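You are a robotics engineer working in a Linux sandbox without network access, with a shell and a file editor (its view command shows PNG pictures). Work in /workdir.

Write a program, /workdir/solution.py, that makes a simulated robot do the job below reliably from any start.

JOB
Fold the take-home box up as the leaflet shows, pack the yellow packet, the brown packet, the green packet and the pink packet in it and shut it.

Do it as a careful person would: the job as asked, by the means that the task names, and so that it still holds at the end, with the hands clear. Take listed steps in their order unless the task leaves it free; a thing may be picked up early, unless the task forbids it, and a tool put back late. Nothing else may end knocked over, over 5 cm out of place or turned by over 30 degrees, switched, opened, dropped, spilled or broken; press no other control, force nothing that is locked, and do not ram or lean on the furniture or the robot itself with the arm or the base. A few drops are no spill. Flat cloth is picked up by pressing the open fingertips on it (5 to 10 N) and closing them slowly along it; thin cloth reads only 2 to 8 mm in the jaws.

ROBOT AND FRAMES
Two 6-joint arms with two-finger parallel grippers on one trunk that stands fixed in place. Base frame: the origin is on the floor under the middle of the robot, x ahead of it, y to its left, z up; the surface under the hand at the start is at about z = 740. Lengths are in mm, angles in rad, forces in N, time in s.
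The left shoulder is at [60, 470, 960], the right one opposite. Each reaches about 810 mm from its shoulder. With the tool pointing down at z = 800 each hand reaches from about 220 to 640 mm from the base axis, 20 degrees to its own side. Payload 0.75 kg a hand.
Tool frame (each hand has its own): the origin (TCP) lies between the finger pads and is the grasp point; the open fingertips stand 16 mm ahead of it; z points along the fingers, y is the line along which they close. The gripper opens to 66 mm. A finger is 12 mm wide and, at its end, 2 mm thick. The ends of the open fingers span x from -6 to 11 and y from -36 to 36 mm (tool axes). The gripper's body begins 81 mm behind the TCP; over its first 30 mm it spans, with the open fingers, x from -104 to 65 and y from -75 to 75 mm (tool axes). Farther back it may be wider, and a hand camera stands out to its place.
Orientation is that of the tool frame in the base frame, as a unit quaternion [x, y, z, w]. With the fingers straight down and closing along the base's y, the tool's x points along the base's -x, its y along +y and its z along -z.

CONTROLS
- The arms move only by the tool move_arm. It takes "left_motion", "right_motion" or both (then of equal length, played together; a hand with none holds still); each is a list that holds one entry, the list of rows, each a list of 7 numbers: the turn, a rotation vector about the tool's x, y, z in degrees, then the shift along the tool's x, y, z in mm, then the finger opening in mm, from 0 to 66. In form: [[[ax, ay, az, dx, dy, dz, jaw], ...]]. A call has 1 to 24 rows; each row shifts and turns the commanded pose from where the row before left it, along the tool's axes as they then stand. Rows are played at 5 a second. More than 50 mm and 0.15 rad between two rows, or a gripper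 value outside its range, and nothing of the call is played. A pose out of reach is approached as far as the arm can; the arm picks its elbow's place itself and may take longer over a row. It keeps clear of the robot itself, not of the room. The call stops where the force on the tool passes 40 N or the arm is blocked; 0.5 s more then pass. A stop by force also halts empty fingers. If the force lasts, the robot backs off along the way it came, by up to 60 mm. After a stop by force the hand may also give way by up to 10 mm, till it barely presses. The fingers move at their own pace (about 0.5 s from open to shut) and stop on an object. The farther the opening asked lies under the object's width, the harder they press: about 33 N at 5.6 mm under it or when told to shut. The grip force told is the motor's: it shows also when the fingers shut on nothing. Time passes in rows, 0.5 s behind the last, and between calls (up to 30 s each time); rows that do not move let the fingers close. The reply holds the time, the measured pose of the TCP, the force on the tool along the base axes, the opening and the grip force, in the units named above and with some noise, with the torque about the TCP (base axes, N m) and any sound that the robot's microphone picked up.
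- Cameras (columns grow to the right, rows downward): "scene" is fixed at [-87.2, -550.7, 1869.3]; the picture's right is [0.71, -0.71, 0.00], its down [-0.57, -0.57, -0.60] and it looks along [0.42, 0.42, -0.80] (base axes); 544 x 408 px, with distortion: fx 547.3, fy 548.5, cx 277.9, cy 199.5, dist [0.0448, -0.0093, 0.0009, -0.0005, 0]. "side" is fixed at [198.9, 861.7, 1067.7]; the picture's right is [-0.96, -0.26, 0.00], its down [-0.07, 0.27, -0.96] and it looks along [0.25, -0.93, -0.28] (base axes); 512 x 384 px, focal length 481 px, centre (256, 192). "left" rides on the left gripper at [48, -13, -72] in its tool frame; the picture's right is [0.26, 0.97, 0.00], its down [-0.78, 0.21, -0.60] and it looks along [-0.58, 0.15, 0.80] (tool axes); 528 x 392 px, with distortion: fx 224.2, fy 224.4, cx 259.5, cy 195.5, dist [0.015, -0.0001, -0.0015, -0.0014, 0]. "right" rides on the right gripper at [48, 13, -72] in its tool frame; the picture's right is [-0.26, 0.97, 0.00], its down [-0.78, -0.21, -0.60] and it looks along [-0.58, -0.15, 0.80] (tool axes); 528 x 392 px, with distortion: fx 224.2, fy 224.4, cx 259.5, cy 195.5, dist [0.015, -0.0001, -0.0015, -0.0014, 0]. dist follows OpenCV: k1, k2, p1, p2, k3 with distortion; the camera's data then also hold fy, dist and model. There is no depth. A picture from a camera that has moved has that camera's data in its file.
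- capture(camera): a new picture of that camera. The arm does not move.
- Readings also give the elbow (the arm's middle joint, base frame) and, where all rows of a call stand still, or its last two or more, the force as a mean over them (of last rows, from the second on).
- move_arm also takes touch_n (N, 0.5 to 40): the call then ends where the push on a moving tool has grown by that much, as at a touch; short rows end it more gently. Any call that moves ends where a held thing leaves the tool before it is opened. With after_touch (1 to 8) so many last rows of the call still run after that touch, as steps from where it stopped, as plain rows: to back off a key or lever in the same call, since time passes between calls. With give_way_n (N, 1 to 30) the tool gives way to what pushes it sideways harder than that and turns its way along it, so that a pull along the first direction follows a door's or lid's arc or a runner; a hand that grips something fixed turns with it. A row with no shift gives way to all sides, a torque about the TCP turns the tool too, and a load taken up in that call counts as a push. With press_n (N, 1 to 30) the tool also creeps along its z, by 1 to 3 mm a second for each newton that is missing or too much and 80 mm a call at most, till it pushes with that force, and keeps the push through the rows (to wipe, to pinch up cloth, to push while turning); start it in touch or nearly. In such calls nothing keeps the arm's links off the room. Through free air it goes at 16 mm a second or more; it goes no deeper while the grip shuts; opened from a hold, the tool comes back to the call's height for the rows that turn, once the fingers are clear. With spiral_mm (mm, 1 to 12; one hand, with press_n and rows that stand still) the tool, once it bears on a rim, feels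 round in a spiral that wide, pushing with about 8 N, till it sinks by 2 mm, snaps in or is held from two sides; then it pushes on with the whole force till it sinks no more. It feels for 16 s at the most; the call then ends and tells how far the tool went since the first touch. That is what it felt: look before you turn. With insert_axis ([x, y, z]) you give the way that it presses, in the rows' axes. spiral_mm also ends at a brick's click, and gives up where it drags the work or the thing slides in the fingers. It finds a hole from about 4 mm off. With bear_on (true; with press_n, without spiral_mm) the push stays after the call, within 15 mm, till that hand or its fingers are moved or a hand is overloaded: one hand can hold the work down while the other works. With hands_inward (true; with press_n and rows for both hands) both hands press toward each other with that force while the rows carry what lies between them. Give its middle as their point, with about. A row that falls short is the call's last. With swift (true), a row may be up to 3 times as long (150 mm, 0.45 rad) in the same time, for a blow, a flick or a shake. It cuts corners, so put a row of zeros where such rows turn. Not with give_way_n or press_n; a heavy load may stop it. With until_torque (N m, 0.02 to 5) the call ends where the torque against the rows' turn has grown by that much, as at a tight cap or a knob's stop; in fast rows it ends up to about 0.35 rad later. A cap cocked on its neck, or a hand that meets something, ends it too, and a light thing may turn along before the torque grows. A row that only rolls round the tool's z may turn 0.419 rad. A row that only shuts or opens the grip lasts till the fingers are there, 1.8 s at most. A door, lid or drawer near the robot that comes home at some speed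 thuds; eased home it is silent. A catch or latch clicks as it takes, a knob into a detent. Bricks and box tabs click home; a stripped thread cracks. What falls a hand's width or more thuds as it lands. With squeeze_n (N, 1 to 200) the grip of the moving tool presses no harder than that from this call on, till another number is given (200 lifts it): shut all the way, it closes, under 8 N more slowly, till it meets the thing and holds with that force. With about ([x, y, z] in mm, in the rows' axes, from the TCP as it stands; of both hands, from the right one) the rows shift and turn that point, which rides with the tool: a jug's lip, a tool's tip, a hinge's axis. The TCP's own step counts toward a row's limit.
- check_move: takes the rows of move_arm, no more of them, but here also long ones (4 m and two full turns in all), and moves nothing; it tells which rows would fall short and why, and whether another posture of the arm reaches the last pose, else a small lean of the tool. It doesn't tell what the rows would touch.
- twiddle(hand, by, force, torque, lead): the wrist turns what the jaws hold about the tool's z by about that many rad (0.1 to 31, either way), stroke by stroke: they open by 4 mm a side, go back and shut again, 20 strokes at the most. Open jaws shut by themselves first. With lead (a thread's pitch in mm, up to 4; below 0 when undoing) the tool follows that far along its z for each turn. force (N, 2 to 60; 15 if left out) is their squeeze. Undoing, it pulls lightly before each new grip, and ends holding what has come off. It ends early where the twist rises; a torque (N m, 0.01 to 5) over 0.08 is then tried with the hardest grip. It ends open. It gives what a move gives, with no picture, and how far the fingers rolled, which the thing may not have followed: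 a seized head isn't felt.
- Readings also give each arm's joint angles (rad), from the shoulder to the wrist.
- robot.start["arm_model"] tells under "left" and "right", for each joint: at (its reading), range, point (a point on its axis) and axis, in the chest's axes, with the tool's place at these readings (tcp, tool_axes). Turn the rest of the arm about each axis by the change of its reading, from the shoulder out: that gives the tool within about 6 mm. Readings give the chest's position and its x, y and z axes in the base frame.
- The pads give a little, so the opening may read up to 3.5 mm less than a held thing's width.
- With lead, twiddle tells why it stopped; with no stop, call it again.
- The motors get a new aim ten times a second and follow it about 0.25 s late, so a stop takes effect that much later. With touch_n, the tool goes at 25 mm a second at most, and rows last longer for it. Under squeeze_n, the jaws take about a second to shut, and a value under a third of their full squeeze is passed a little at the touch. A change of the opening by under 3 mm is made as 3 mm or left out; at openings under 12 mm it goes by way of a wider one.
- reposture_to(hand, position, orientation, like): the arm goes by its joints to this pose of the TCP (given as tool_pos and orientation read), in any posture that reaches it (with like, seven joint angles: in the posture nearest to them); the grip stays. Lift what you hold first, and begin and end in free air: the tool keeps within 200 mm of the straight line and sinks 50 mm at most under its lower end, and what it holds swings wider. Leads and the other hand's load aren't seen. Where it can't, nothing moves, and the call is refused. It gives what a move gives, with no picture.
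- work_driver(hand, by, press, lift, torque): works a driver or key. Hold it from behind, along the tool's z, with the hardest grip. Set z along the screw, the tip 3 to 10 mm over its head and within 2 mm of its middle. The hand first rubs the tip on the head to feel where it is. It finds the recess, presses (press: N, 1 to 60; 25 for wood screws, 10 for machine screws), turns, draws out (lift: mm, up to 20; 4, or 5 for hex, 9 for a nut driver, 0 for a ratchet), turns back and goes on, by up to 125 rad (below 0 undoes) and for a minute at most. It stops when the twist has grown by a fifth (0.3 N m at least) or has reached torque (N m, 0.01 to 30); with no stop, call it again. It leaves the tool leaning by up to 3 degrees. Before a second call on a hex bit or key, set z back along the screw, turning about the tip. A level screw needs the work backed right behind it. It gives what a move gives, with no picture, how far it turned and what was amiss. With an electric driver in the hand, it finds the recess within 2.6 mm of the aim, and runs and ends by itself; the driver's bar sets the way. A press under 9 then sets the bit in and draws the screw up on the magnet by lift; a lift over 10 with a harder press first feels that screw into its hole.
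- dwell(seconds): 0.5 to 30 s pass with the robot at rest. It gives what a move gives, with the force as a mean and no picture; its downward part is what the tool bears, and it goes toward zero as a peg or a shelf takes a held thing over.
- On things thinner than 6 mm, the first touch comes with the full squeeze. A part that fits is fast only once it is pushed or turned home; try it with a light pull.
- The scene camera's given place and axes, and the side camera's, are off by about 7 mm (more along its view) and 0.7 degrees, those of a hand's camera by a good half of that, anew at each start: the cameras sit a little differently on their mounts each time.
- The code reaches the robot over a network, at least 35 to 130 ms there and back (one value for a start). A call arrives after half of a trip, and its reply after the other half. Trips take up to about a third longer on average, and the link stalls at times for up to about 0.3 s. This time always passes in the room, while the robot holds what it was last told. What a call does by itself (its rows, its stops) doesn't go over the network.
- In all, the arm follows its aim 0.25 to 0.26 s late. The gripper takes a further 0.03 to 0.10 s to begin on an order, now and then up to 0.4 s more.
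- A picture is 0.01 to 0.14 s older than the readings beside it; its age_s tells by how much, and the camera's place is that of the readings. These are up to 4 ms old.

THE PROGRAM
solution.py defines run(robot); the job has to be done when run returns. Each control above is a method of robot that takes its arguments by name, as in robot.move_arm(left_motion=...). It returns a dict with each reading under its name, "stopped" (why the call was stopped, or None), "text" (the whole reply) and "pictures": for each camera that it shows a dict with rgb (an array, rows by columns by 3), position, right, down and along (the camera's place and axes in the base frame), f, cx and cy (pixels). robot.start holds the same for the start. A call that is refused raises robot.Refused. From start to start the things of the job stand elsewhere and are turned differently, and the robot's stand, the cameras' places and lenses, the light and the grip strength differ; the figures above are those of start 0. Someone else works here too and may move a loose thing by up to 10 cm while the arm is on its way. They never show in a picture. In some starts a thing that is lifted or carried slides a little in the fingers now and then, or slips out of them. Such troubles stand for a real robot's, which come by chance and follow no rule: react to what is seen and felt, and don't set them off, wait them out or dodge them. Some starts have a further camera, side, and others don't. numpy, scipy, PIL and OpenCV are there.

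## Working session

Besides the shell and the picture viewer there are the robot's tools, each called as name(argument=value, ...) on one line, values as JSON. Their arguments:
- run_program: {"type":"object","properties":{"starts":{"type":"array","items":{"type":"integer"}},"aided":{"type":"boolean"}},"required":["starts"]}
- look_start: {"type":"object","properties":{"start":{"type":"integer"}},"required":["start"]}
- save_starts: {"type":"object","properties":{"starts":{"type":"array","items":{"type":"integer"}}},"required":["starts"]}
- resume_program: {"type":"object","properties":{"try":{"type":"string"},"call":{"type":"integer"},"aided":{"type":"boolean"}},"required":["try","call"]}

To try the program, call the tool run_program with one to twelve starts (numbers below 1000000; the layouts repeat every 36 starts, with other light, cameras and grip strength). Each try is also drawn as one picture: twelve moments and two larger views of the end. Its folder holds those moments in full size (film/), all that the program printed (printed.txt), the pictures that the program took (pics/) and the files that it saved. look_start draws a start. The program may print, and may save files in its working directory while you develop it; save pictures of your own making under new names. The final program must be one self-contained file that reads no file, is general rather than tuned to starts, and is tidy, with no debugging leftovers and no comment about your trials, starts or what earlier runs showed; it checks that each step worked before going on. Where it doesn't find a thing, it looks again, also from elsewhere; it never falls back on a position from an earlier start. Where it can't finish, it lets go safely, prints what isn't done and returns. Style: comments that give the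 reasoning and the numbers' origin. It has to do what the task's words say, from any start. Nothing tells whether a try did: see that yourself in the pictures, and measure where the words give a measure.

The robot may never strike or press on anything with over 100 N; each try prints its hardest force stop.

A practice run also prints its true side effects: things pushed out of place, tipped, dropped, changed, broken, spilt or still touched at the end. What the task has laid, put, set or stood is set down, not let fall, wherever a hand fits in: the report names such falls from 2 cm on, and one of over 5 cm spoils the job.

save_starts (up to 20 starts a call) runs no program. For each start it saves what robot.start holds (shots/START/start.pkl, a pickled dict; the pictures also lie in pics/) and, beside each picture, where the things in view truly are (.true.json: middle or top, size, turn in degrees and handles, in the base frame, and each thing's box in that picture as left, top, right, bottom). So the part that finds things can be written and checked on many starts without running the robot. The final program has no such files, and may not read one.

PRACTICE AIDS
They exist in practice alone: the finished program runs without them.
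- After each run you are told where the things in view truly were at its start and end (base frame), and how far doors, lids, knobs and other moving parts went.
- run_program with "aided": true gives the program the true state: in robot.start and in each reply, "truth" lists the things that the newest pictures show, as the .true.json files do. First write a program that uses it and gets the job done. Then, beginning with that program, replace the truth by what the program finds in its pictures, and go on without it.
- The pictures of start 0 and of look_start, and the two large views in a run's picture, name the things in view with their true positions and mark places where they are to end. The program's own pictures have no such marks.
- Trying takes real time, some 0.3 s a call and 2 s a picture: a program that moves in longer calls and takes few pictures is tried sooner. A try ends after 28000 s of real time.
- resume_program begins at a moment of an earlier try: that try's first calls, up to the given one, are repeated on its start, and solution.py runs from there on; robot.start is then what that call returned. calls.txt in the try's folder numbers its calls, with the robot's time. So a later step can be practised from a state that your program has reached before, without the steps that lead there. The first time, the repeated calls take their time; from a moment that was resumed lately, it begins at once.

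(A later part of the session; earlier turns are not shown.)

View /workdir/runs/108_start7256/film.png

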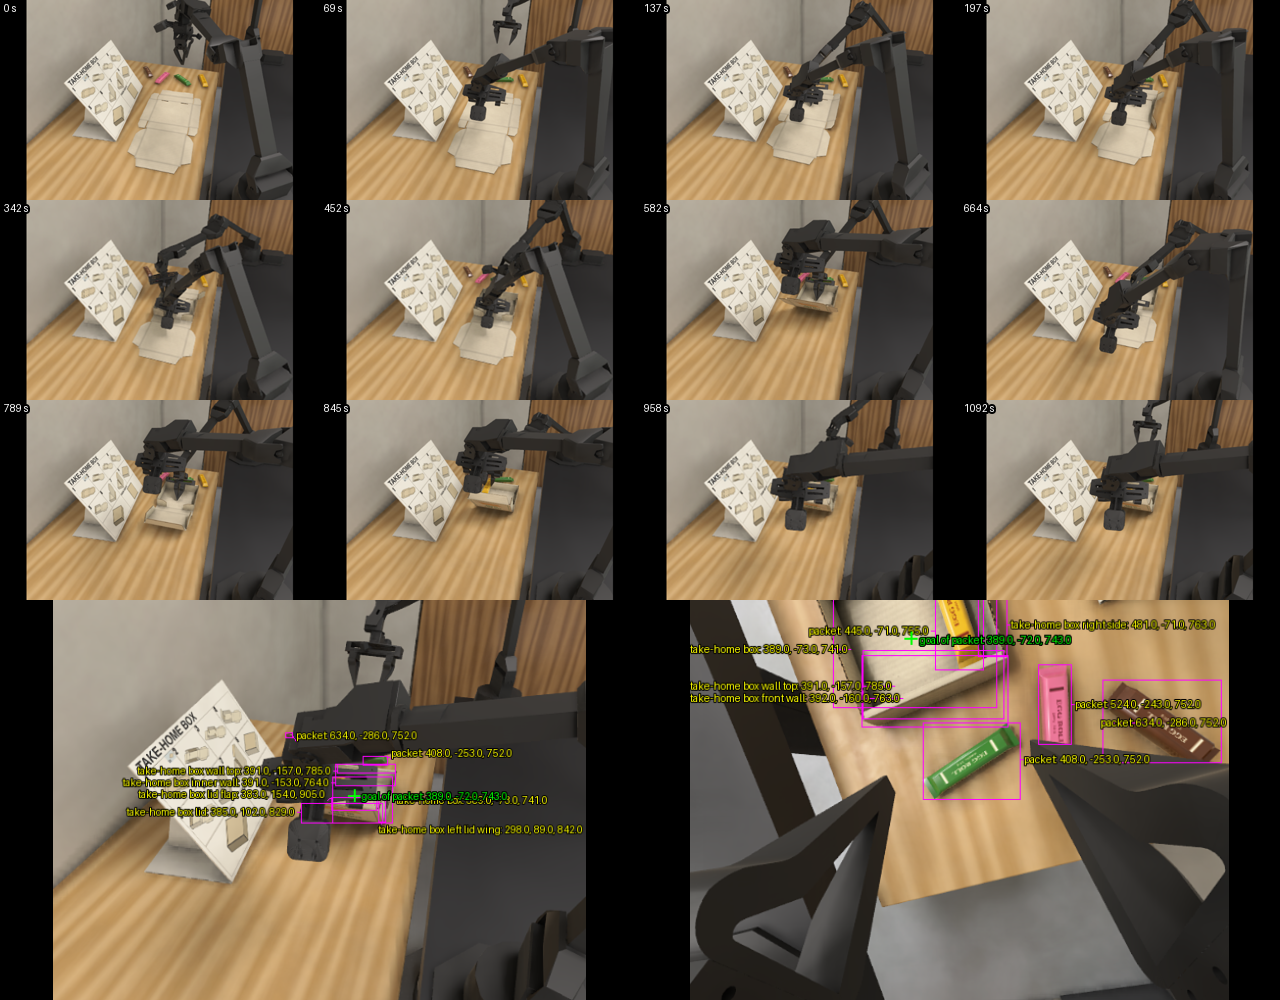

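```bash
cd /workdir && cat src/9a_table.py
```

```text
# --------------------------------------------------------------------------- getting ready

# Where the middle of the box's base is to lie. For the near side it is farther off, or the left
# hand would meet the robot's body. Both wrists reach all four ears only at the second place. For
# the lid the box is pulled to the right, so that the right hand can hold the lid down.
SIDE_PLACE, TRAY_PLACE, LID_PLACE = vec(402, 0, 0), vec(378, 0, 0), vec(388, -74, 0)
FETCH_BEYOND = 100.0                # at a greater y the blank is too far off for the right hand
HUB = vec(490, -230)                # open table between the packets, the leaflet and the box
ABOVE_LID = 200.0                   # fingertips this high clear the open lid's wings with a packet
PRISED_AT = {'near side': vec(-135, 10, 0), 'near wing': vec(-121, 217, 0)}     # on their edges


class Bench(Rig):
    """The rig with what it knows of the table, and the handling of the packets."""

    def __init__(self, robot):
        super().__init__(robot)
        self.table = self.leaflet = None
        self.packets = {}           # by colour, the poses of those that are still to be packed
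        self.packed = {}            # and of those in the box
        self.stray = None           # the colour of one that has just left the hand in some trouble
        self.fallen = set()         # and of all those that ever did
        self.picker = self.right    # the left arm only fetches what lies beyond the right one
        self.carrying = None        # the colour of the packet in the hand,
        self.grasp = self.taken = None          # how it is held, and the aim at which it was taken

    def stand_by(self, *arms):
        """Take hands up and aside, from where their cameras still watch the work."""
        for arm in arms:
            self.rise(arm, 110)
        away = {arm: STAND_BY[arm.name] for arm in arms
                if norm(ROOM.world(STAND_BY[arm.name].tip) - arm.aim.tip) > 15}
        if away:
            self.fly(away, ROOM)

    def hover(self, arm, lean, v, distance):
        """Take a hand to where its camera sees a point of the box's middle line."""
        aim = viewing(leaning(lean, 90 if arm is self.left else -90), 0, v, distance)
        self.rise(arm, min(aim.tip[2], 75))
        if norm(self.box.world(aim.tip) - arm.aim.tip) > 8 or arm.jaw < OPEN:
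            self.fly({arm: aim})

    def watch(self, arm, lean, v, distance, name=None):
        """Look at the box; from other places too, as long as the named crease stays in doubt."""
        for less, farther, higher in ((0, 0, 0), (15, 25, 50), (0, -35, 25)):
            self.hover(arm, lean - less, v + (farther if arm is self.left else -farther), distance + higher)
            self.look()
            if name not in self.doubts:
                return

    def find_blank(self):
        """Search the table for the flat blank, from one place after another."""
        for y in (200, 50, 350, -80):
            self.fly({self.left: viewing(across(0, 0), 420, y, 400),
                      self.right: viewing(leaning(20, -90), 470, -300, 370)}, ROOM)
            views = self.capture('scene', 'left', 'right')
            for view in views[:2]:
                box = Box(430, y - 70, 0)
                search_place(box, view, 198, 48)
                self.cameras.places = [box.pose.copy()]
                if self.cameras.add(box, copy.copy(view), 2):
                    self.cameras.sightings.clear()
                    self.box = box
                    return views
        raise GiveUp("the flat box wasn't found")

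    def calibrate(self, pairs, slack, views=()):
        """Sight the blank from pairs of aims (left, right), and solve for the calibration."""
        views = list(views)
        for left, right in pairs:
            aims = {arm: aim for arm, aim in ((self.left, left), (self.right, right)) if aim}
            self.fly(aims, ROOM)
            views += self.capture(*(arm.name for arm in aims))
        views += self.capture('scene')
        fitted = [view.camera for view in views if self.cameras.add(self.box, view, slack)]
        for arm in (self.left, self.right):
            if fitted.count(arm.name) < 2:
                raise Trouble(f"the {arm.name} hand's camera didn't see the flat box well")
            if arm.name not in self.cameras.corners:
                self.cameras.find_fingertips([view for view in views if view.camera == arm.name])
        self.box.pose = self.cameras.solve()
        for view in views:
            self.cameras.locate(view)
        return views

    def survey(self):
        """Find the blank, calibrate on it, and find the table's edges, the leaflet and the packets."""
        views = self.find_blank()
        x, y = min(self.box.pose[0], 450), self.box.pose[1]
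        views = self.calibrate(
            [(viewing(leaning(30, 100), x, y + 90, 310), viewing(across(0, 5), 430, min(y - 200, -150), 360)),
             (viewing(across(-15, 12), x, y + 140, 290), viewing(leaning(35, -100), x, y - 70, 310)),
             (viewing(leaning(10, 70), x, y + 200, 300), viewing(across(18, 12), x, y - 80, 290))], 11, views)
        self.table = find_table(views, self.box)
        self.leaflet = find_leaflet(views, self.box)
        self.spot_packets(views)

    def spot_packets(self, views, least=20):
        """Note the packets that are seen anew, or clearly seen to lie at least so far off."""
        for colour in COLOURS:
            if colour not in self.packed and colour != self.carrying:
                known = self.packets.get(colour)
                pose, share = find_packet(colour, views, known, fallen=colour in self.fallen)
                if share > 0.4 if known is None else share > 0.6 and apart(pose, known) > least:
                    self.packets[colour] = pose

    def look(self):
        super().look()
        self.spot_packets(self.views)

    def snags(self, pose, name, margin=0):
        """Whether the fingertip that is to prise a flap up would catch on the table's edge instead.
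        It lands up to 14 mm from the flap, and blur makes the table seem up to 7 mm wider."""
        return -21 - margin < self.table[0] - Place(*pose).world(PRISED_AT[name])[0] < 5 + margin

    def fitting(self, place, name):
        """The first place from this one on at which the flap can be prised up."""
        return next(place + U * x for x in itertools.count() if not self.snags(place + U * x, name, 8))

    def obstacles(self, *but):
        others = [packet_surface(pose) for colour, pose in (self.packets | self.packed).items() if colour not in but]
        return np.vstack([leaflet_points(self.leaflet, range(0, 300, 15), 30), box_rims(self.box), *others])

    def travel(self, goal):
        """Take the picking hand to an aim in the room. If things stand between, the right hand
        goes round by the hub, and the left one, which comes from behind the lid, over the top."""
        arm, obstacles = self.picker, self.obstacles(self.carrying)
        tall = obstacles[obstacles[:, 2] > min(arm.aim.tip[2], goal.tip[2]) - 18]

        def gap(aim):
            swept = np.linalg.norm((tall - aim.tip)[:, :2], axis=1).min() - 70 if self.carrying else 99
            return min(hand_gap(aim, obstacles), swept)

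        def lifted(aim):
            # A turning hand tilts the packet, whose low end has to keep its height all the same.
            dip = aim.tip[2] - self.load(aim.tip, aim.axes)[:, 2].min() - GRASP_HEIGHT - 1
            return aim._replace(tip=aim.tip + UP * max(dip, 0))

        def lead(path, **options):
            self.play({arm: list(map(lifted, path)) if self.carrying else path}, **options)

        path = arm.swing(goal)
        if min(map(gap, path)) < min(15, gap(arm.aim) - 2, gap(goal) - 2):
            level = max(arm.aim.tip[2], goal.tip[2])
            first, second = (vec(*HUB, level) if arm is self.right else vec(*aim.tip[:2], max(level, TABLE + ABOVE_LID))
                             for aim in (arm.aim, goal))
            lead(arm.line(arm.aim, arm.aim._replace(tip=first), 40), still=0)
            lead(arm.swing(goal._replace(tip=second)), still=0)
            path = arm.line(arm.aim, goal, 40)
        lead(path, learn=True)

    def load(self, tip, axes, slip=NONE):
        """The carried packet's corners, after it has slid along, up and pitched in the fingers."""
        level = axes @ leaning(self.grasp.lean, 0).T
        middle = vec(slip[0] - self.grasp.offset, 0, slip[1] + PACKET_MIDDLE - GRASP_HEIGHT)
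        return (PACKET @ turn(V, slip[2]).T + middle) @ level.T + tip

    def seek_packet(self, colour):
        """Look for a packet all over the table."""
        self.packets.pop(colour, None)
        self.stand_by(self.left, self.right)
        for aim in (None, viewing(leaning(20, -90), 450, -300, 370), viewing(across(0, 15), 560, -150, 370),
                    viewing(leaning(30, -130), 540, -20, 340), viewing(across(0, 0), 330, -200, 370)):
            if aim:
                self.fly({self.right: aim}, ROOM)
            self.spot_packets(self.capture('right', 'left', 'scene'))
            if colour in self.packets:
                return
        raise GiveUp(f"the {colour} packet wasn't found")

    def find_stray(self):
        """A packet that has slipped out may have come to rest on another one or on the tray's
        rim. How high and how pitched it lies shows only from several sides."""
        colour, self.picker = self.stray, self.right
        views = self.capture('scene', 'left', 'right')
        for axes in (across(0, -10), across(0, 20), leaning(45, -90)):
            aim = self.to_room(viewing(axes, *self.packets[colour][:2], 280), self.right.aim, ROOM)
            if can_reach(self.right, aim) and hand_gap(aim, self.obstacles()) > 25:
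                self.travel(aim)
                views += self.capture('right')
        self.stray = None
        self.fallen.add(colour)
        self.packets[colour], share = find_fallen_packet(colour, views, self.packets[colour], self.box)
        if share < 0.4:
            self.seek_packet(colour)

    def pick(self, arm, colour, choose):
        """Pick a packet up. choose(pose) plans that: it gives the grasp and the aims for taking
        and for putting, or None. Returns the aim for putting, if there was such a plan."""
        self.picker = arm
        # The packet is looked at from nearer and nearer, since it may be moved meanwhile.
        backs = [70, 0]
        for _ in range(7):
            plan = choose(self.packets[colour])
            if not plan:
                return None
            self.grasp, take, put = plan
            if not backs:
                break
            if arm is self.left:
                self.stand_by(self.right)
            self.rise(arm, 63 if norm((take.tip - arm.aim.tip)[:2]) < 60 else 110)
            self.travel(take._replace(tip=take.tip + UP * 50 - take.axes[:, 2] * backs[0], jaw=OPEN))
            if self.packets[colour][3] > CARD:      # a perched one is known better than one view shows it
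                backs = backs[1:]
                continue
            views = self.capture(arm.name)
            pose, share = find_packet(colour, views, self.packets[colour], fallen=colour in self.fallen)
            off = apart(pose, self.packets[colour])
            self.spot_packets(views, 0)     # the fingers have to pass between it and its neighbours
            if share < (0.2 if off < 15 else 0.4):
                self.seek_packet(colour)
                backs = [70, 0]
            else:
                self.packets[colour] = pose
                backs = backs[1:] if off < 15 else [70, 0]
        else:
            raise Trouble(f"the {colour} packet doesn't keep still")
        self.travel(take._replace(tip=take.tip + UP * 30))
        self.play({arm: arm.line(arm.aim, take, 12)})
        # 5 N hold the 16 g packet safely and stay under what dents or cracks food.
        self.grip(arm, 0, still=5, squeeze_n=5)
        self.carrying, self.taken = colour, take._replace(jaw=0.0)
        self.check_grip()
        return put._replace(jaw=0.0)

    def bring(self, put):
        """Carry the packet to above an aim: over other packets and, once it stands, the tray."""
        height = 74 if self.box['front wall'] > 5 else 48
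        self.rise(self.picker, height)
        self.check_grip()
        self.travel(put._replace(tip=vec(*put.tip[:2], TABLE + height)))
        self.check_grip()

    def set_down(self, put):
        """Lower the packet, allowing for how far it has slid along between the fingers."""
        arm, colour = self.picker, self.carrying
        view, = self.capture(arm.name)
        slip, share = fit_outline(lambda x: self.load(*arm.pose(), x), NONE, vec(4, 3, 6),
                                  [Outline(view, packet_votes(view, colour))])
        along = put.axes @ leaning(self.grasp.lean, 0)[0]
        lowest = put._replace(tip=put.tip + UP - along * slip[0] * (share[0] > 0.5))
        self.play({arm: arm.line(arm.aim, lowest._replace(tip=lowest.tip + UP * 30), 20)}, learn=True)
        self.play({arm: arm.line(arm.aim, lowest, 8)})
        self.check_grip()
        self.let_go()
        self.packets[colour] = vec(*(put.tip - along * self.grasp.offset)[:2], heading(along), 0, 0)

    def has_packet(self):
        return self.carrying and self.picker.width > 18     # rolled on its side, it is 24 mm wide

    def check_grip(self):
        if not self.has_packet():
            raise Trouble(f'the {self.carrying} packet is not in the hand')

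    def let_go(self):
        """Open just enough to free the packet, as its neighbours may lie close, and lift the hand."""
        arm = self.picker
        self.grip(arm, arm.width + 7, still=3, squeeze_n=200)
        self.carrying = None
        self.rise(arm, 80 if arm is self.right else ABOVE_LID)

    def park(self, arm, colours, shapes, needed):
        """Move one of these packets to a place outside the given shapes from which it can be
        packed; as long as needed(pose) says so, since someone else may move it first. False if
        this arm has no way to."""
        def choose(pose):
            obstacles = self.obstacles(colour)
            takes = ways_to_take(arm, pose, obstacles) if colour not in colours or needed(pose) else []
            for place, (grasp, take) in itertools.product(places, takes):
                put = way_to_put(arm, grasp, take, place, obstacles)
                if put:
                    return grasp, take, put
            return None

        if not any(ways_to_take(arm, self.packets[c], self.obstacles(*COLOURS)) for c in colours):
            return False
        # On a tight table it may take another order, or another packet has to make room first.
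        # Failing that, any one that can be moved is.
        orders = [colours[k:] + colours[:k] for k in range(len(colours))]
        orders += [[c, *colours] for c in self.packets if c not in colours] + [[c] for c in colours]
        for order in orders:
            colour = order[0]
            places = parking_places(shapes, [self.packets[c] for c in order],
                                    [pose for c, pose in self.packets.items() if c not in order],
                                    self.table, self.leaflet, arm.pivot[0])
            if choose(self.packets[colour]):
                break
        else:
            return False
        self.stand_by(self.left)
        put = self.pick(arm, colour, choose)
        if put:
            self.bring(put)
            self.set_down(put)
        return True

    def clear_away(self, colours, shapes, needed):
        if not any(self.park(arm, colours, shapes, needed) for arm in (self.right, self.left)):
            raise Trouble(f'no way to move the {colours[0]} packet aside')

    def drag(self, goal):
        """Slide the blank under the shut fingertips, which grip card (0.55) better than it grips
        the table (0.45). It takes two hands, far apart, to turn it."""
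        leans = {self.left: leaning(28, 105), self.right: leaning(35, -115)}
        self.stand_by(self.right)
        self.watch(self.left, 30, 60, 240)
        start, obstacles = self.box.pose, self.obstacles()

        def stroke(arm, spots, end):
            for v in spots:
                first, last = (Aim(Place(*pose).world(V * v), leans[arm], 0) for pose in (start, end))
                if (descent_gap(first, obstacles) > 6 and first.tip[0] > self.table[0] + 20
                        and can_reach(arm, first) and can_reach(arm, last)):
                    return v, last.tip
            return None

        end = goal + UP * 0.15 * (goal - start)     # the fingertips creep, by about that much of a turn
        strokes = {self.left: stroke(self.left, (230, 190, 150), end),
                   self.right: stroke(self.right, (-108, -60, -20), end)}
        if start[1] > FETCH_BEYOND or not all(strokes.values()):
            end = halfway(start, goal)      # pulled from ahead of its middle, it trails truly
            strokes = {self.left: stroke(self.left, (-40, 0, 40, 80), end)}
        if not all(strokes.values()):
            raise GiveUp('the box lies out of reach')
        forces = {}
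        for arm, (v, tip) in strokes.items():
            # Pushed away from its shoulder, a hand digs in by itself.
            outward = (tip - self.box.world(V * v)) @ unit((tip - arm.pivot[0]) * [1, 1, 0])
            forces[arm] = np.interp(outward, [0, 20], [15, 9])
            self.hold(arm, 0, v, self.box.axes.T @ leans[arm], forces[arm])
            arm.holding = False
        self.box.pose = end.copy()
        for part in range(3):       # the later parts make up for what the soft arms lag
            ways = {arm: (tip - arm.pose()[0]) * [1, 1, 0] for arm, (_, tip) in strokes.items()}
            longest = max(map(norm, ways.values()))
            if longest < 4:
                break
            steps = np.linspace(0, 1, int(longest / 8) + 2)
            self.play({arm: [arm.aim._replace(tip=arm.aim.tip + way * t,
                                              push=arm.aim.push + 0.3 * forces[arm] * unit(way) * (part == 0))
                             for t in steps] for arm, way in ways.items()}, still=2)
        self.play({arm: self.raised(arm, 75) for arm in strokes}, still=0)
        self.stand_by(self.right)
        self.watch(self.left, 30, 60, 240)

    def fine_calibration(self):
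        """Sight the blank once more from close by, with the wrists turned as in the work."""
        x, y = self.box.pose[:2]
        self.cameras.places.append(self.box.pose.copy())
        self.rise(self.right, 110)
        self.calibrate([(viewing(across(-12, 15), x, y + 230, 210), viewing(leaning(35, -90), x, y - 20, 200)),
                        (viewing(leaning(5, 45), x, y + 170, 220), viewing(across(12, 10), x, y - 70, 200)),
                        (viewing(leaning(30, 90), x, y + 80, 200), viewing(leaning(5, -40), x, y - 140, 230))], 2)
```

```bash
cd /workdir && cat src/8_plan.py
```

```text
# ---------------------------------------------------------------------------- planning grasps

GRASP_HEIGHT = 9.0                  # under the packet's middle: from its shoulders it would pop out
# The hand behind the fingers, from the robot's description and its pictures: for the finger
# rail, the camera and the bulky camera mount, the middle and half sizes in the tool's axes,
# counted from the fingertips.
HAND_BLOCKS = np.array([[(0, 0, -110), (24, 75, 14)], [(48, 0, -92), (17, 29, 18)],
                        [(-64, 0, -138), (44, 23, 23)]])
HAND_CORNERS = (HAND_BLOCKS[:, None, 0] + HAND_BLOCKS[:, None, 1] * np.array(
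    [(x, y, z) for x in (-1, 1) for y in (-1, 1) for z in (-1, 1)])).reshape(-1, 3)


def hand_gap(aim, points):
    """About how far the hand stays from the nearest of the points (in the room)."""
    local = (points - aim.tip) @ aim.axes
    x, out, up = local[:, 0], abs(local[:, 1]) - aim.jaw / 2, -local[:, 2]
    fingers = np.max([-up, up - 97, -6 - 0.4 * up - x, x - 5 - 0.25 * up, -out, out - 1.5 - 0.42 * up], axis=0)
    blocks = (abs(local[:, None] - HAND_BLOCKS[:, 0]) - HAND_BLOCKS[:, 1]).max(-1)
    table = (HAND_CORNERS @ aim.axes.T + aim.tip)[:, 2].min() - TABLE
    return min(fingers.min(initial=table), blocks.min(initial=table))


def packet_surface(pose):
    """A packet as an obstacle: a little slimmer than it is, as a finger may nudge its flank."""
    return packet_points(pose, vec(*[(x, y, z) for x in range(-68, 69, 8) for y, z in
                                     ((-13, -2), (-11, 8), (-6, 12), (6, 12), (11, 8), (13, -2))]))


def box_rims(box):
    turns, shifts = box.frames()
    points = np.einsum('mij,mj->mi', turns[MARK_PANEL], MARK_AT) + shifts[MARK_PANEL]
    return points[points[:, 2] > TABLE + 8]


# How a packet is taken: the hand's lean along it, the jaws' skew to it and their tilt about it
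# (shutting turns the packet square), how far from its middle, towards the hand, and the opening.
Grasp = namedtuple('Grasp', 'lean skew tilt offset opening')


def awkwardness(grasp):
    """How many mm of room for the fingers it is worth giving up to avoid such a grasp."""
    return (grasp.lean / 4 + abs(grasp.skew) + 2 * abs(grasp.tilt) + 1.5 * grasp.offset + 54 - grasp.opening) / 8


GRASPS = sorted(itertools.starmap(Grasp, itertools.product(
    (10, 20, 30, 38, 45), (0, -12, 12, -24, 24, -34, 34), (0, -14, 14), (0, 24), (54, 41))), key=awkwardness)


def grasp_aim(pose, end, grasp, jaw):
    """The aim (in the room) at a packet, with the hand leaning to the one or the other end."""
    tip = packet_points(pose, turn(UP, end) @ vec(grasp.offset, 0, GRASP_HEIGHT - PACKET_MIDDLE))
    axes = turn(UP, pose[2]) @ turn(V, pose[4]) @ turn(UP, end)
    return Aim(tip, axes @ turn(U, grasp.tilt) @ leaning(grasp.lean, grasp.skew), jaw)


def descent_gap(aim, obstacles):
    near = obstacles[np.linalg.norm(obstacles - aim.tip, axis=1) < 280]
    return min(hand_gap(aim._replace(tip=aim.tip + UP * h), near) for h in (0, 15, 40, 80))


def roll(arm, aim):
    """About how far the wrist is turned from the middle of its range."""
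    return wrap(heading(aim.axes[:, 1]) - 90 - heading(aim.tip - arm.pivot[0]))


def stretch(arm, aim):
    """How far out from the shoulder the wrist is, which lies 216 mm behind the fingertips."""
    return norm((aim.tip - 216 * aim.axes[:, 2] - arm.pivot[0])[:2])


def can_reach(arm, aim):
    """Whether the arm gets to the aim with some play left in its joints."""
    if stretch(arm, aim) > 600:         # beyond this the shoulder is at its stop
        return False
    joints, miss = arm.posture(aim)
    return miss < 1 and abs(joints[3]) < 1.6 and joints[4] > 0.12 and abs(joints[5]) < 2.95


def ways_to_take(arm, pose, obstacles, plain=False):
    """For each lean the best grasp and its aim, the best of them first. 8 mm are room enough."""
    best = {}
    for grasp, end in itertools.product(GRASPS, (0, 180)):
        needed = best.get(grasp.lean, (-99,))[0] + awkwardness(grasp) + 0.01
        if needed > 8 or plain and (grasp.offset or grasp.tilt or abs(grasp.skew) > 24 or grasp.lean > 38):
            continue
        aim = grasp_aim(pose, end, grasp, grasp.opening + abs(grasp.skew) / 3)
        gap = min(descent_gap(aim, obstacles), 8)
        worth = gap - max(stretch(arm, aim) - 555, 0) / 15      # stretched, the arm is less steady
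        # A wall next to the packet must not come between the fingers, or they would lift the box.
        if gap > 1 and worth > needed and hand_gap(aim._replace(jaw=20), obstacles) > 0 and can_reach(arm, aim):
            best[grasp.lean] = worth - awkwardness(grasp), grasp, aim
    return [way[1:] for way in sorted(best.values(), key=lambda way: -way[0])]


def way_to_put(arm, grasp, take, pose, obstacles):
    """The aim at which a packet that was taken so is set down with the least turning, or None."""
    aims = [grasp_aim(pose, end, grasp._replace(skew=0, tilt=0), 37.0) for end in (0, 180)]
    # In the box a finger may brush a wall, which gives way. The left hand has to lean more there.
    least = {'right': -4, 'left': -6}[arm.name] if pose[3] else 1
    for aim in sorted(aims, key=lambda aim: abs(roll(arm, aim) - roll(arm, take))):
        if descent_gap(aim, obstacles) > least and can_reach(arm, aim):
            return aim
    return None


class Plan:
    """The free room on the table, as a map of distances from what is in the way."""
    CELL = 4.0
    CORNER = vec(150, -520)

    def __init__(self, shapes):
        free = np.ones((200, 200), np.uint8)
        for shape in shapes:
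            cells = (np.asarray(shape)[:, :2] - self.CORNER) / self.CELL
            cv2.fillConvexPoly(free, cv2.convexHull(np.int32(np.round(cells))), 0)
        self.distance = np.minimum(cv2.distanceTransform(free, cv2.DIST_L2, 5), 999) * self.CELL

    def room(self, poses, half=58.0):
        """For packets at these poses, the gap between so much of their length and anything else."""
        poses = np.atleast_2d(poses)
        yaw = np.radians(poses[:, 2])
        spine = poses[:, None, :2] + np.linspace(-half, half, 7)[:, None] * np.c_[np.cos(yaw), np.sin(yaw)][:, None]
        return sample(self.distance, (spine - self.CORNER) / self.CELL).min(1) - 17


def rectangle(place, u0, u1, v0, v1):
    return place.world([(u, v, 0) for u in (u0, u1) for v in (v0, v1)])


def work_space(*poses):
    """What has to be free of packets: the blank's way through these poses, and room for the
    hands at the last one."""
    way = [Box(*(a + (b - a) * t)).outlines() for a, b in zip(poses, poses[1:]) for t in np.linspace(0, 1, 6)]
    swept = [np.vstack(pair) for a, b in zip(way, way[1:]) for pair in zip(a, b)]
    return swept + [rectangle(Place(*poses[-1]), *room)
                    for room in ((-158, 158, -135, 340), (-90, 110, -165, 0), (-25, 25, -200, 0))]


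def halfway(pose, goal):
    """Where the left hand leaves a blank that it has fetched into the right one's reach: hardly
    turned, and with its middle (at v = 68) in line with the goal."""
    return vec(goal[0] + 68 * np.sin(np.radians(pose[2])), min(pose[1], goal[1] + 70), pose[2])


def parking_places(shapes, movers, others, table, leaflet, shoulder):
    """Poses in which the first of the packets to be moved lies on the table, out of the way, and
    leaves places for the later ones. The handiest come first."""
    near, end = table
    off_table = Plan([rectangle(ROOM, 0, near + 2, -600, 600), rectangle(ROOM, 0, 1000, -600, end + 2)])
    fixed = Plan(shapes + [rectangle(Place(*leaflet), -10, 400, -LEAFLET_HALF - 10, LEAFLET_HALF + 10)])
    poses = vec(*itertools.product(range(220, 720, 8), range(-430, 200, 6), range(0, 180, 15), [0], [0]))
    # Each gap should be roomy, and has to be above nothing. A crimped end may overhang.
    gaps = np.array([fixed.room(poses), off_table.room(poses, 36), off_table.room(poses) + 22])
    # The hand reaches farther where it can lean back along the packet.
    out = poses[:, :2] - shoulder[:2]
    spare = 560 + 115 * np.cos(np.radians(heading(out.T) - poses[:, 2])) ** 2 - np.linalg.norm(out, axis=1)
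    fit = (gaps > 0).all(0) & (spare > 0)
    poses = poses[fit]
    plain_cost = (np.maximum([[12], [12], [34]] - gaps, 0).sum(0) + 0.1 * np.maximum(40 - spare, 0))[fit]

    def options(source, lying, count):
        packets = Plan([packet_points(pose) for pose in lying])
        their_fingers = Plan([rectangle(Place(*pose[:3]), -14, 14, -30, 30) for pose in lying])
        gaps = np.array([packets.room(poses) - 3, packets.room(poses, 12) - 15, their_fingers.room(poses)])
        cost = plain_cost + np.maximum(12 - gaps, 0).sum(0) + 0.01 * np.linalg.norm((poses - source)[:, :2], axis=1)
        cost[(gaps <= 0).any(0)] = np.inf
        for _ in range(count):      # the best ones that differ clearly
            if not np.isfinite(cost).any():
                return
            yield cost.min(), (pose := poses[cost.argmin()])
            cost[np.linalg.norm((poses - pose)[:, :2], axis=1) + abs(wrap(poses[:, 2] - pose[2], 180)) < 32] = np.inf

    plans = [(0.0, [])]
    for k, source in enumerate(movers):
        plans = sorted(((cost + more, placed + [pose]) for cost, placed in plans
                        for more, pose in options(source, placed + movers[k + 1:] + others, 8 if k else 50)),
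                       key=lambda plan: plan[0])[:50]
    return [vec(*pose) for pose in dict.fromkeys(tuple(placed[0]) for _, placed in plans)]
```

```bash
cd /workdir && cat src/9c_lid.py
```

```text
# ----------------------------------------------------------------------- the lid and the packing

BACK = PANELS['back wall'].crease
RIM = WALL + CARD                     # the height of the shut box
PACKING_U = (57, 19, -19, -57)        # four 30 mm packets side by side, with room for the fingertips
OPEN_LID = 35                         # let go from upright, lid and wall come to rest at about 47
OVER_LID = 35, 140, 400               # a view of the open lid's face, 50 mm clear of it at its highest


def lid_front(swing):
    """With back wall and lid swung by this much in all (the wall goes first): the middle of the
    lid's front crease, the way along the lid to it, and the way that it moves."""
    along, ahead = arc(V, UP, swing)
    return BACK + arc(V, UP, min(swing, 90))[0] * WALL + along * LID, along, ahead


def behind_lid(swing, lap=35):
    """The left hand's shut fingers behind the lid, reaching `lap` mm past its front crease."""
    (front, _, ahead), axes = lid_front(swing), leaning(42, 90)
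    along, normal = arc(V, UP, max(62, swing))
    tip = front - ahead * MID - along * lap - normal * TIP_HALF * abs(axes[:, 0] @ normal)
    return Aim(tip, axes, 0, ahead * (1.4 if swing < 90 else 2))


def astride(gape, flap, lean, force=0.0):
    """The right hand over the lid's front crease, one finger on the lid and one on the flap."""
    front, _, down = lid_front(180 - gape)
    along, inward = arc(V, UP, 180 - gape + flap)
    low, closing = front + along * 22 - inward * MID, arc(V, UP, lean)[0]
    jaw = (front - down * MID - low) @ down / (closing @ down)
    return Aim(low + closing * jaw / 2, across(lean), jaw, inward * force + down * 1.5)


class Packer(Folder):
    def __init__(self, robot):
        super().__init__(robot)
        self.stood_up = False       # whether the back wall has been folded upright
        self.counted = False        # whether the tray has been looked into since a packet was laid in
        self.shut = False           # None after an attempt, until it has been looked at

    def hold_tray(self):
        self.rise(self.left, 110)
        if self.box['base']:        # ease the tipped tray down
            self.go(self.right, Aim(self.tip(self.right)), self.tip(self.right) + UP * 16, step=4, still=0)
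        if self.hold(self.right, 0, 20, leaning(35, -90), 20):
            self.watch(self.left, 30, 240, 240)

    def slope_to(self, name):
        """The angle from the back wall's crease up to the front of the lid or of its flap."""
        return heading((self.edge_of(name) - BACK)[1:])

    def stand_back_wall(self):
        """Take back wall and flat lid a stage on: off the table, or upright."""
        self.hold_tray()
        start = self.slope_to('flap')
        if start < 3:       # no room yet for a fingertip; both creases give 14 degrees before they set
            self.expect_lid(1, 25)
            self.prise(self.left, self.right, Hinge(BACK, V, WALL + LID + FLAP), across(-12, 15), 2.4, 37)
            self.watch(self.left, 30, 240, 280)
        else:               # the lid's crease is the weaker one; but pulled straight, it stays so
            self.expect_lid(40, 56)
            self.pull_lid(start, 0, 97, 48, 8)
            self.watch(self.left, *OVER_LID)
        self.stood_up = self.swing() > OPEN_LID

    def raise_lid(self):
        """Lift the lid by its folded flap until the shut fingers fit behind, then push it upright."""
        self.hold_tray()
        start, flap = self.slope_to('lid'), self.box['flap']
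        self.expect('flap', flap, 30, 100)
        if start < 12:
            self.expect_lid(14, 45)
            self.pull_lid(start, flap, 64, 28, 0)
        else:
            self.expect_lid(40, 56)
            self.get_behind_lid(start)
            self.go(self.left, *[behind_lid(angle) for angle in np.arange(start + 2, 110, 6)], behind_lid(110))
            self.wait(2)
            self.go(self.left, *[behind_lid(angle)._replace(push=NONE) for angle in (95, 80, 70, 60, 50, 42)], still=0)
            self.go(self.left, behind_lid(42).tip + V * 60, behind_lid(42).tip + V * 75 + UP * 110, still=0)
        self.watch(self.left, *OVER_LID)

    def pull_lid(self, start, flap, top, rest, pull):
        """Lift the flap on one finger until the jaws are in line with it; then pinch it, swing the
        lid up to `top` with a pull along it, and let it down to where it will rest."""
        left, right = self.left, self.right

        def at(angle, jaw=0, pull=0):
            along, ahead = arc(V, UP, angle)
            # Flatter, the hand would touch the table; steeper, it is out of the wrist's reach.
            # Pointing farther out it would straighten the wrist, which then rolls unforeseeably.
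            lean = np.clip(angle + flap - 90, -45, 8 if flap else -2)
            axes, (up, inner) = across(lean, 10 if flap else 18), arc(V, UP, 90 + lean)
            edge = BACK + along * (WALL + LID) + arc(V, UP, min(angle + flap, 98))[0] * FLAP
            tip = edge - up * min(22, (edge[2] - 7) / up[2]) - inner * MID * (jaw > 0)
            return Aim(tip - finger(axes, V, jaw), axes, jaw, ahead * 1.3 * (angle > start) + along * pull)

        first, level = at(start, 60), max(36, start + 10)
        self.fly({left: first._replace(tip=first.tip + V * 28 + UP * 50)})
        self.go(left, first.tip + V * 25, step=20, learn=True)
        lifting = [at(start + (level - start) * t, 60 - 52 * t * t, 3 * t - 3) for t in (0.15, 0.5, 0.8, 1)]
        self.go(left, first, *lifting, at(level), still=3)
        if left.width > 0.5:
            pulling = [at(angle, 0, pull) for angle in np.linspace(level, top, 9)]
            self.play({left: self.path(left, at(level, 0, pull / 2), *pulling),
                       right: self.braced(right, -V * 0.3 * pull, 2)})
            self.wait(3)
            self.play({left: self.path(left, *[at(angle) for angle in np.linspace(top, rest, 7)]),
                       right: self.braced(right, NONE)}, still=0)
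        self.grip(left, 40)
        self.go(left, self.box.local(left.aim.tip - left.aim.axes[:, 2] * 50), still=0)

    def get_behind_lid(self, swing):
        aim = behind_lid(swing)
        high = max(aim.tip[2] + 70, self.tip(self.left)[2] - 40)
        self.fly({self.left: Aim(vec(0, aim.tip[1] + 75, high), aim.axes, 0)})
        self.go(self.left, aim.tip + V * 55 + UP * 5, aim.tip + V * 10 - UP * 6, step=30, learn=True)

    def lay_lid_back(self):
        """Press the lid onto the table again. In the air it would only swing away from a finger
        that tried to crease its wings or its flap."""
        def at(angle, force=0):
            front, along, ahead = lid_front(angle)
            return Aim(front - along * 30 + ahead * MID, across(0), 0, -ahead * force)

        self.hold_tray()
        start = self.slope_to('lid') + 10
        self.expect_lid(4, 56)
        self.fly({self.left: at(start)._replace(tip=at(start).tip + UP * 40)})
        self.go(self.left, *[at(angle, 1) for angle in np.linspace(start, 0, 10)], at(0, 15))
        self.wait(3)
        self.go(self.left, at(0), at(5), at(10), at(20), still=0)
        self.watch(self.left, 30, 240, 240)

    def slot(self, colour):
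        x, y, _ = self.box.world(vec(PACKING_U[COLOURS.index(colour)], 5, 0))
        return vec(x, y, self.box.pose[2] + 90, CARD, 0)

    def pack(self, colour):
        """Lay a packet in its slot or, if it lies too far off or too awkwardly, handier first."""
        if colour not in self.packets:
            self.seek_packet(colour)
        around = [rectangle(self.box, -125, 125, -115, 300)]
        if any(self.lay_in(arm, colour) or self.park(arm, [colour], around, lambda pose: True)
               for arm in (self.right, self.left)):
            return
        self.counted = False        # if it has fallen into the tray, it may do as it lies
        u, v, _ = self.box.local(packet_points(self.packets[colour], NONE))
        if abs(u) < 110 and -125 < v < -90:         # the front wall leaves no room for a finger
            self.shift(self.box.pose + V * 25)
        else:
            raise Trouble(f'the {colour} packet lies out of reach')

    def lay_in(self, arm, colour):
        """Take a packet straight to its slot. False if this arm has no way to."""
        def choose(pose):
            for grasp, take in ways_to_take(arm, pose, self.obstacles(colour), plain=True):
                put = way_to_put(arm, grasp, take, self.slot(colour), self.obstacles(*COLOURS))
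                if put:
                    return grasp, take, put
            return None

        put = self.pick(arm, colour, choose)
        if not put:
            return False
        inside = Aim(self.box.local(put.tip), self.box.axes.T @ put.axes)
        for _ in range(3):  # the box may be moved while the packet is on its way
            self.bring(put)
            self.look()
            put, before = self.to_room(inside, put), put
            if norm(put.tip - before.tip) + 60 * norm(put.axes - before.axes) < 10:
                break
        self.set_down(put)
        self.counted = False
        if arm is self.left:        # its camera mount may have nudged the lid back
            self.expect('back wall', self.box['back wall'], 0, 52)
        return True

    def inside(self, pose):
        return (abs(self.box.local(packet_points(pose))[:, :2]) < [97, 100]).all()

    def in_tray(self, expected=()):
        """The poses of the packets in the tray, seen from high enough for all of it to show
        between the fingers; and from other places too, while one that is expected is missing."""
        seen = {}
        self.hover(self.left, *OVER_LID)
        for lean, v, distance in ((25, 15, 300), (8, 0, 340), (40, 25, 300)):
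            self.watch(self.right, lean, v, distance)
            views = [view for view in self.views if view.camera == 'right']
            for colour in COLOURS:
                fallen = colour in self.fallen      # on its side it shows less, and with a gleam
                pose, share = find_packet(colour, views, vec(*self.box.pose, CARD, 0), self.box, fallen)
                if share > (0.2 if fallen and colour in expected else 0.4) and self.inside(pose):
                    seen.setdefault(colour, pose)
            if all(colour in seen for colour in expected):
                break
        return seen

    def count_packed(self):
        """A packet that has fallen across the slots of later ones has to be laid anew."""
        seen = self.in_tray([c for c in COLOURS if c not in self.packets or self.inside(self.packets[c])])
        wanted = [self.slot(colour) for colour in COLOURS if colour not in seen]
        self.packed = {colour: pose for colour, pose in seen.items()
                       if not wanted or Plan([packet_points(pose)]).room(wanted, 45).min() > -12}
        self.packets = {colour: pose for colour, pose in (self.packets | seen).items() if colour not in self.packed}
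        self.counted = True

    def shut_lid(self):
        """The left hand swings the lid over; the right one tucks the flap in behind the front
        wall and presses the lid home. One hand always keeps the light box from sliding away."""
        left, right = self.left, self.right
        swing, flap = self.swing(), self.box['flap']
        grip = vec(91.5, -40, 35)
        self.rise(right, 95)
        self.fly({right: Aim(grip + UP * 60, leaning(42, -90), 24)})
        self.go(right, grip, step=20, learn=True)
        self.grip(right, 0)
        if right.width < 0.5:
            raise Trouble("the far side isn't between the fingers")
        self.go(right, Aim(grip, push=-UP * 10))
        right.holding, held_at = True, right.pose()[0]
        self.shut = None
        self.expect('back wall', 88, 30, 100)
        self.expect('lid', 92, 0, 105)
        self.get_behind_lid(swing)
        # Towards the end the fingers slide back on the lid, to leave its front to the other hand.
        self.go(left, *[behind_lid(angle, np.interp(angle, [120, 125, 144], [35, 48, 78]))
                        for angle in np.r_[np.arange(swing + 8, 121, 10), 125, 131, 138, 144] if angle > swing])
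        right.holding = False
        self.box.pose[:2] += (right.pose()[0] - held_at)[:2]      # the hands now hide the box
        self.go(right, Aim(grip, jaw=14))
        self.go(right, grip + vec(0, -20, 22), grip + vec(0, -105, 55), still=0)
        self.go(left, behind_lid(150, 84), behind_lid(155, 88))
        start = astride(24, flap, 12)
        self.fly({right: start._replace(tip=start.tip - start.axes[:, 2] * 50 - V * 20, push=NONE)})
        self.go(right, start.tip - start.axes[:, 2] * 15, learn=True)
        self.go(right, start, astride(20, flap, 15), step=8)
        # The left fingertips go down behind the back wall as a stop.
        self.go(left, self.box.local(left.aim.tip) + vec(0, 20, 25), Aim(vec(0, 110, 80), leaning(14, 90), 40), still=0)
        self.go(left, vec(0, 99, 12), step=20, learn=True)
        self.go(left, vec(0, 95, 1), Aim(vec(0, 95, 0), push=-UP * 20), step=5)
        left.holding = True
        self.play({right: self.path(right, *[astride(20 - 3 * t, flap + (100 - flap) * t, 15 + 18 * t, 7.5 * t)
                                            for t in np.arange(1, 7) / 6]),
                   left: self.braced(left, -V * 6, 6)}, still=2)
        for gape in (15, 13, 11, 9):
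            self.go(right, astride(gape, 100, 35, 7.5))
        # The flap would spring out again if the lid rose at all. So the hand rolls off the flap
        # about the finger that is on the lid, and that finger presses the lid home.
        end = astride(9, 100, 35)
        v, z = (end.tip + finger(end.axes, V, end.jaw))[1:]

        def on_lid(height, lean, force):
            return Aim(vec(0, v, height) - finger(across(lean), V, end.jaw), across(lean), end.jaw, -UP * force)

        self.play({right: self.path(right, *[on_lid(z - (35 - lean) / 6, lean, 2) for lean in (30, 25, 19, 13, 7, 1)]),
                   left: self.braced(left, NONE, 3)}, still=0)
        self.go(right, on_lid(RIM, -10, 2), on_lid(RIM - 5, -10, 7), step=6)     # till the flap is on the base
        self.wait(3)        # for the creases to set
        self.rise(right, 100)

    def inspect_lid(self):
        """A shut lid's edges lie on the tray's, which show in any case. So it is the packets
        that tell whether it is open."""
        self.expect('back wall', 88, 80, 95)
        self.expect('lid', 92, 65, 100)
        if len(self.in_tray()) > 1:
            self.expect('back wall', 53, 30, 75)
            self.expect('lid', 50, 0, 70)
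            self.expect('flap', 50, 15, 80)
            self.stand_by(self.right)
            self.watch(self.left, *OVER_LID, 'lid')
        self.shut = self.swing() > 175


# ------------------------------------------------------------------------------------- the job

class Job(Packer):
    def __init__(self, robot):
        super().__init__(robot)
        self.tries = Counter()
        self.finely_calibrated = False
        self.lid_folded = False     # whether the lid's wings and flap have been folded

    def lies_at(self, goal, flap, slack=1):
        """Whether the box is near enough to a place and a near flap, if still flat, fit to prise."""
        snags = self.box[flap] < 10 and self.snags(self.box.pose, flap)
        return (abs(self.box.pose - goal) < vec(9, 14, 5) * slack).all() and not snags

    def folded(self, flap):
        return FLAPS[flap].low <= self.box[flap] <= FLAPS[flap].high

    def next_step(self):
        """The first thing that the latest look shows to be undone: its name and how to do it."""
        box = self.box
        if self.table is None:
            return 'find the things', self.survey
        if self.stray:
            return f'find the {self.stray} packet again', self.find_stray
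        if not box.locked:
            first = box['near side'] < 45
            goal = self.fitting(SIDE_PLACE, 'near side') if first else TRAY_PLACE
            fetched = [halfway(box.pose, goal)] * bool(box.pose[1] > FETCH_BEYOND)
            shapes = work_space(box.pose, *fetched, goal, TRAY_PLACE)

            # Once the folding has begun, only a real upset is set right.
            def in_the_way(pose):
                return Plan(shapes).room(pose)[0] < -15 * self.finely_calibrated

            movers = sorted((c for c in self.packets if in_the_way(self.packets[c])), key=lambda c: self.packets[c][1])
            if movers:
                return f'move the {movers[0]} packet aside', lambda: self.clear_away(movers, shapes, in_the_way)
            begun = box['near side' if first else 'far side'] > 10
            if not self.lies_at(goal, 'near side', 1 + begun):
                return f'slide the {"blank" if first else "box"} into reach', lambda: self.drag(goal)
            if not self.finely_calibrated:
                return 'calibrate the arms', self.get_set
            if box['front wall'] < 5:
                for name in ('near side', 'far side'):
                    if not self.folded(name) and box[name.replace('side', 'back ear')] < 60:
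                        return f'fold the {name} up', lambda: self.raise_flap(name)
                for name in ('far back ear', 'near back ear', 'far front ear', 'near front ear'):
                    if box[name] < 76:
                        return f'fold the {name} in', lambda: self.fold_ear(name)
            return 'fold the front wall', self.fold_front
        unfolded = [name for name in ('far wing', 'near wing', 'flap') if not self.folded(name)]
        self.lid_folded |= not unfolded
        if not self.lid_folded:
            goal = self.fitting(LID_PLACE, 'near wing')
            if not self.lies_at(goal, 'near wing'):
                return 'slide the tray into reach', lambda: self.shift(goal)
            if not self.stood_up:
                return 'stand the back wall up', self.stand_back_wall
            if self.swing() > 20:
                return 'lay the lid back', self.lay_lid_back
            return f'fold the {unfolded[0]} up', lambda: self.raise_flap(unfolded[0])
        if self.swing() < OPEN_LID:
            return 'raise the lid', self.raise_lid
        if self.shut is False and not self.lies_at(LID_PLACE, 'near wing', 3):
            return 'slide the tray back into reach', lambda: self.shift(LID_PLACE)
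        if not self.counted:
            return 'look into the tray', self.count_packed
        for colour in COLOURS:
            if colour not in self.packed:
                return f'pack the {colour} packet', lambda: self.pack(colour)
        if self.shut is None:
            return 'see whether the lid is shut', self.inspect_lid
        if not self.shut:
            return 'shut the lid', self.shut_lid
        return None

    def get_set(self):
        self.fine_calibration()
        self.finely_calibrated = True

    def withdraw(self):
        """Let go of everything, putting a packet back first, and take the hands out of the way."""
        self.stray = self.carrying or self.stray
        for _ in range(3):
            try:
                if self.has_packet():
                    self.bring(self.taken)
                    self.set_down(self.taken)
                elif self.carrying:     # it has fallen somewhere below
                    self.packets[self.carrying] = vec(*self.picker.pose()[0][:2], 0, 0, 0)
                    self.carrying = None
                # A hand that pins the box goes last, so that the other one doesn't drag it along.
                worker, holder = sorted((self.left, self.right), key=lambda arm: arm.holding)
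                if holder.holding:
                    self.play({holder: [holder.aim._replace(push=-UP * 10)]})
                for arm in (worker, holder):
                    arm.holding = False
                    slack = arm.aim._replace(push=NONE, jaw=max(arm.jaw, arm.width + 10 * (arm.width > 1)))
                    self.play({arm: [slack]}, still=2, squeeze_n=200)
                    if arm.aim.tip[2] < TABLE + 200:
                        self.play({arm: arm.line(slack, slack._replace(tip=slack.tip - slack.axes[:, 2] * 50), 25)})
                        self.rise(arm, 110)
                self.stand_by(self.left, self.right)
                return
            except (Trouble, self.robot.Refused) as trouble:
                print('While withdrawing:', trouble)

    def look_again(self):
        """Find the box after trouble: from where the hands stand by, or else from higher up and aside."""
        for aside in (NONE, vec(-60, 0, 40), vec(0, 70, 40)):
            try:
                if aside.any():
                    self.fly({arm: STAND_BY[arm.name]._replace(tip=STAND_BY[arm.name].tip + aside)
                              for arm in (self.left, self.right)}, ROOM)
                return self.look()
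            except Trouble as trouble:
                print('While looking again:', trouble)
        raise GiveUp("the box wasn't found again")

    def undone(self):
        return (['fold the box'] * (not self.lid_folded)
                + [f'pack the {colour} packet' for colour in COLOURS if colour not in self.packed]
                + ['shut the box'] * (not self.shut))

    def work(self):
        while step := self.next_step():
            name, action = step
            self.tries[name] += 1
            if self.tries[name] > 8 + 12 * (action == self.count_packed):
                raise GiveUp(f'could not {name}')
            try:
                action()
            except Trouble as trouble:
                print(f'Trouble when trying to {name}: {trouble}')
                self.withdraw()
                if self.table:
                    self.look_again()


def run(robot):
    job = Job(robot)
    try:
        job.work()
        print('The box is folded, packed and shut.')
    except (GiveUp, robot.Refused) as reason:
        print(f"Giving up: {reason}. Not done: {', '.join(job.undone())}.")
    job.withdraw()
```

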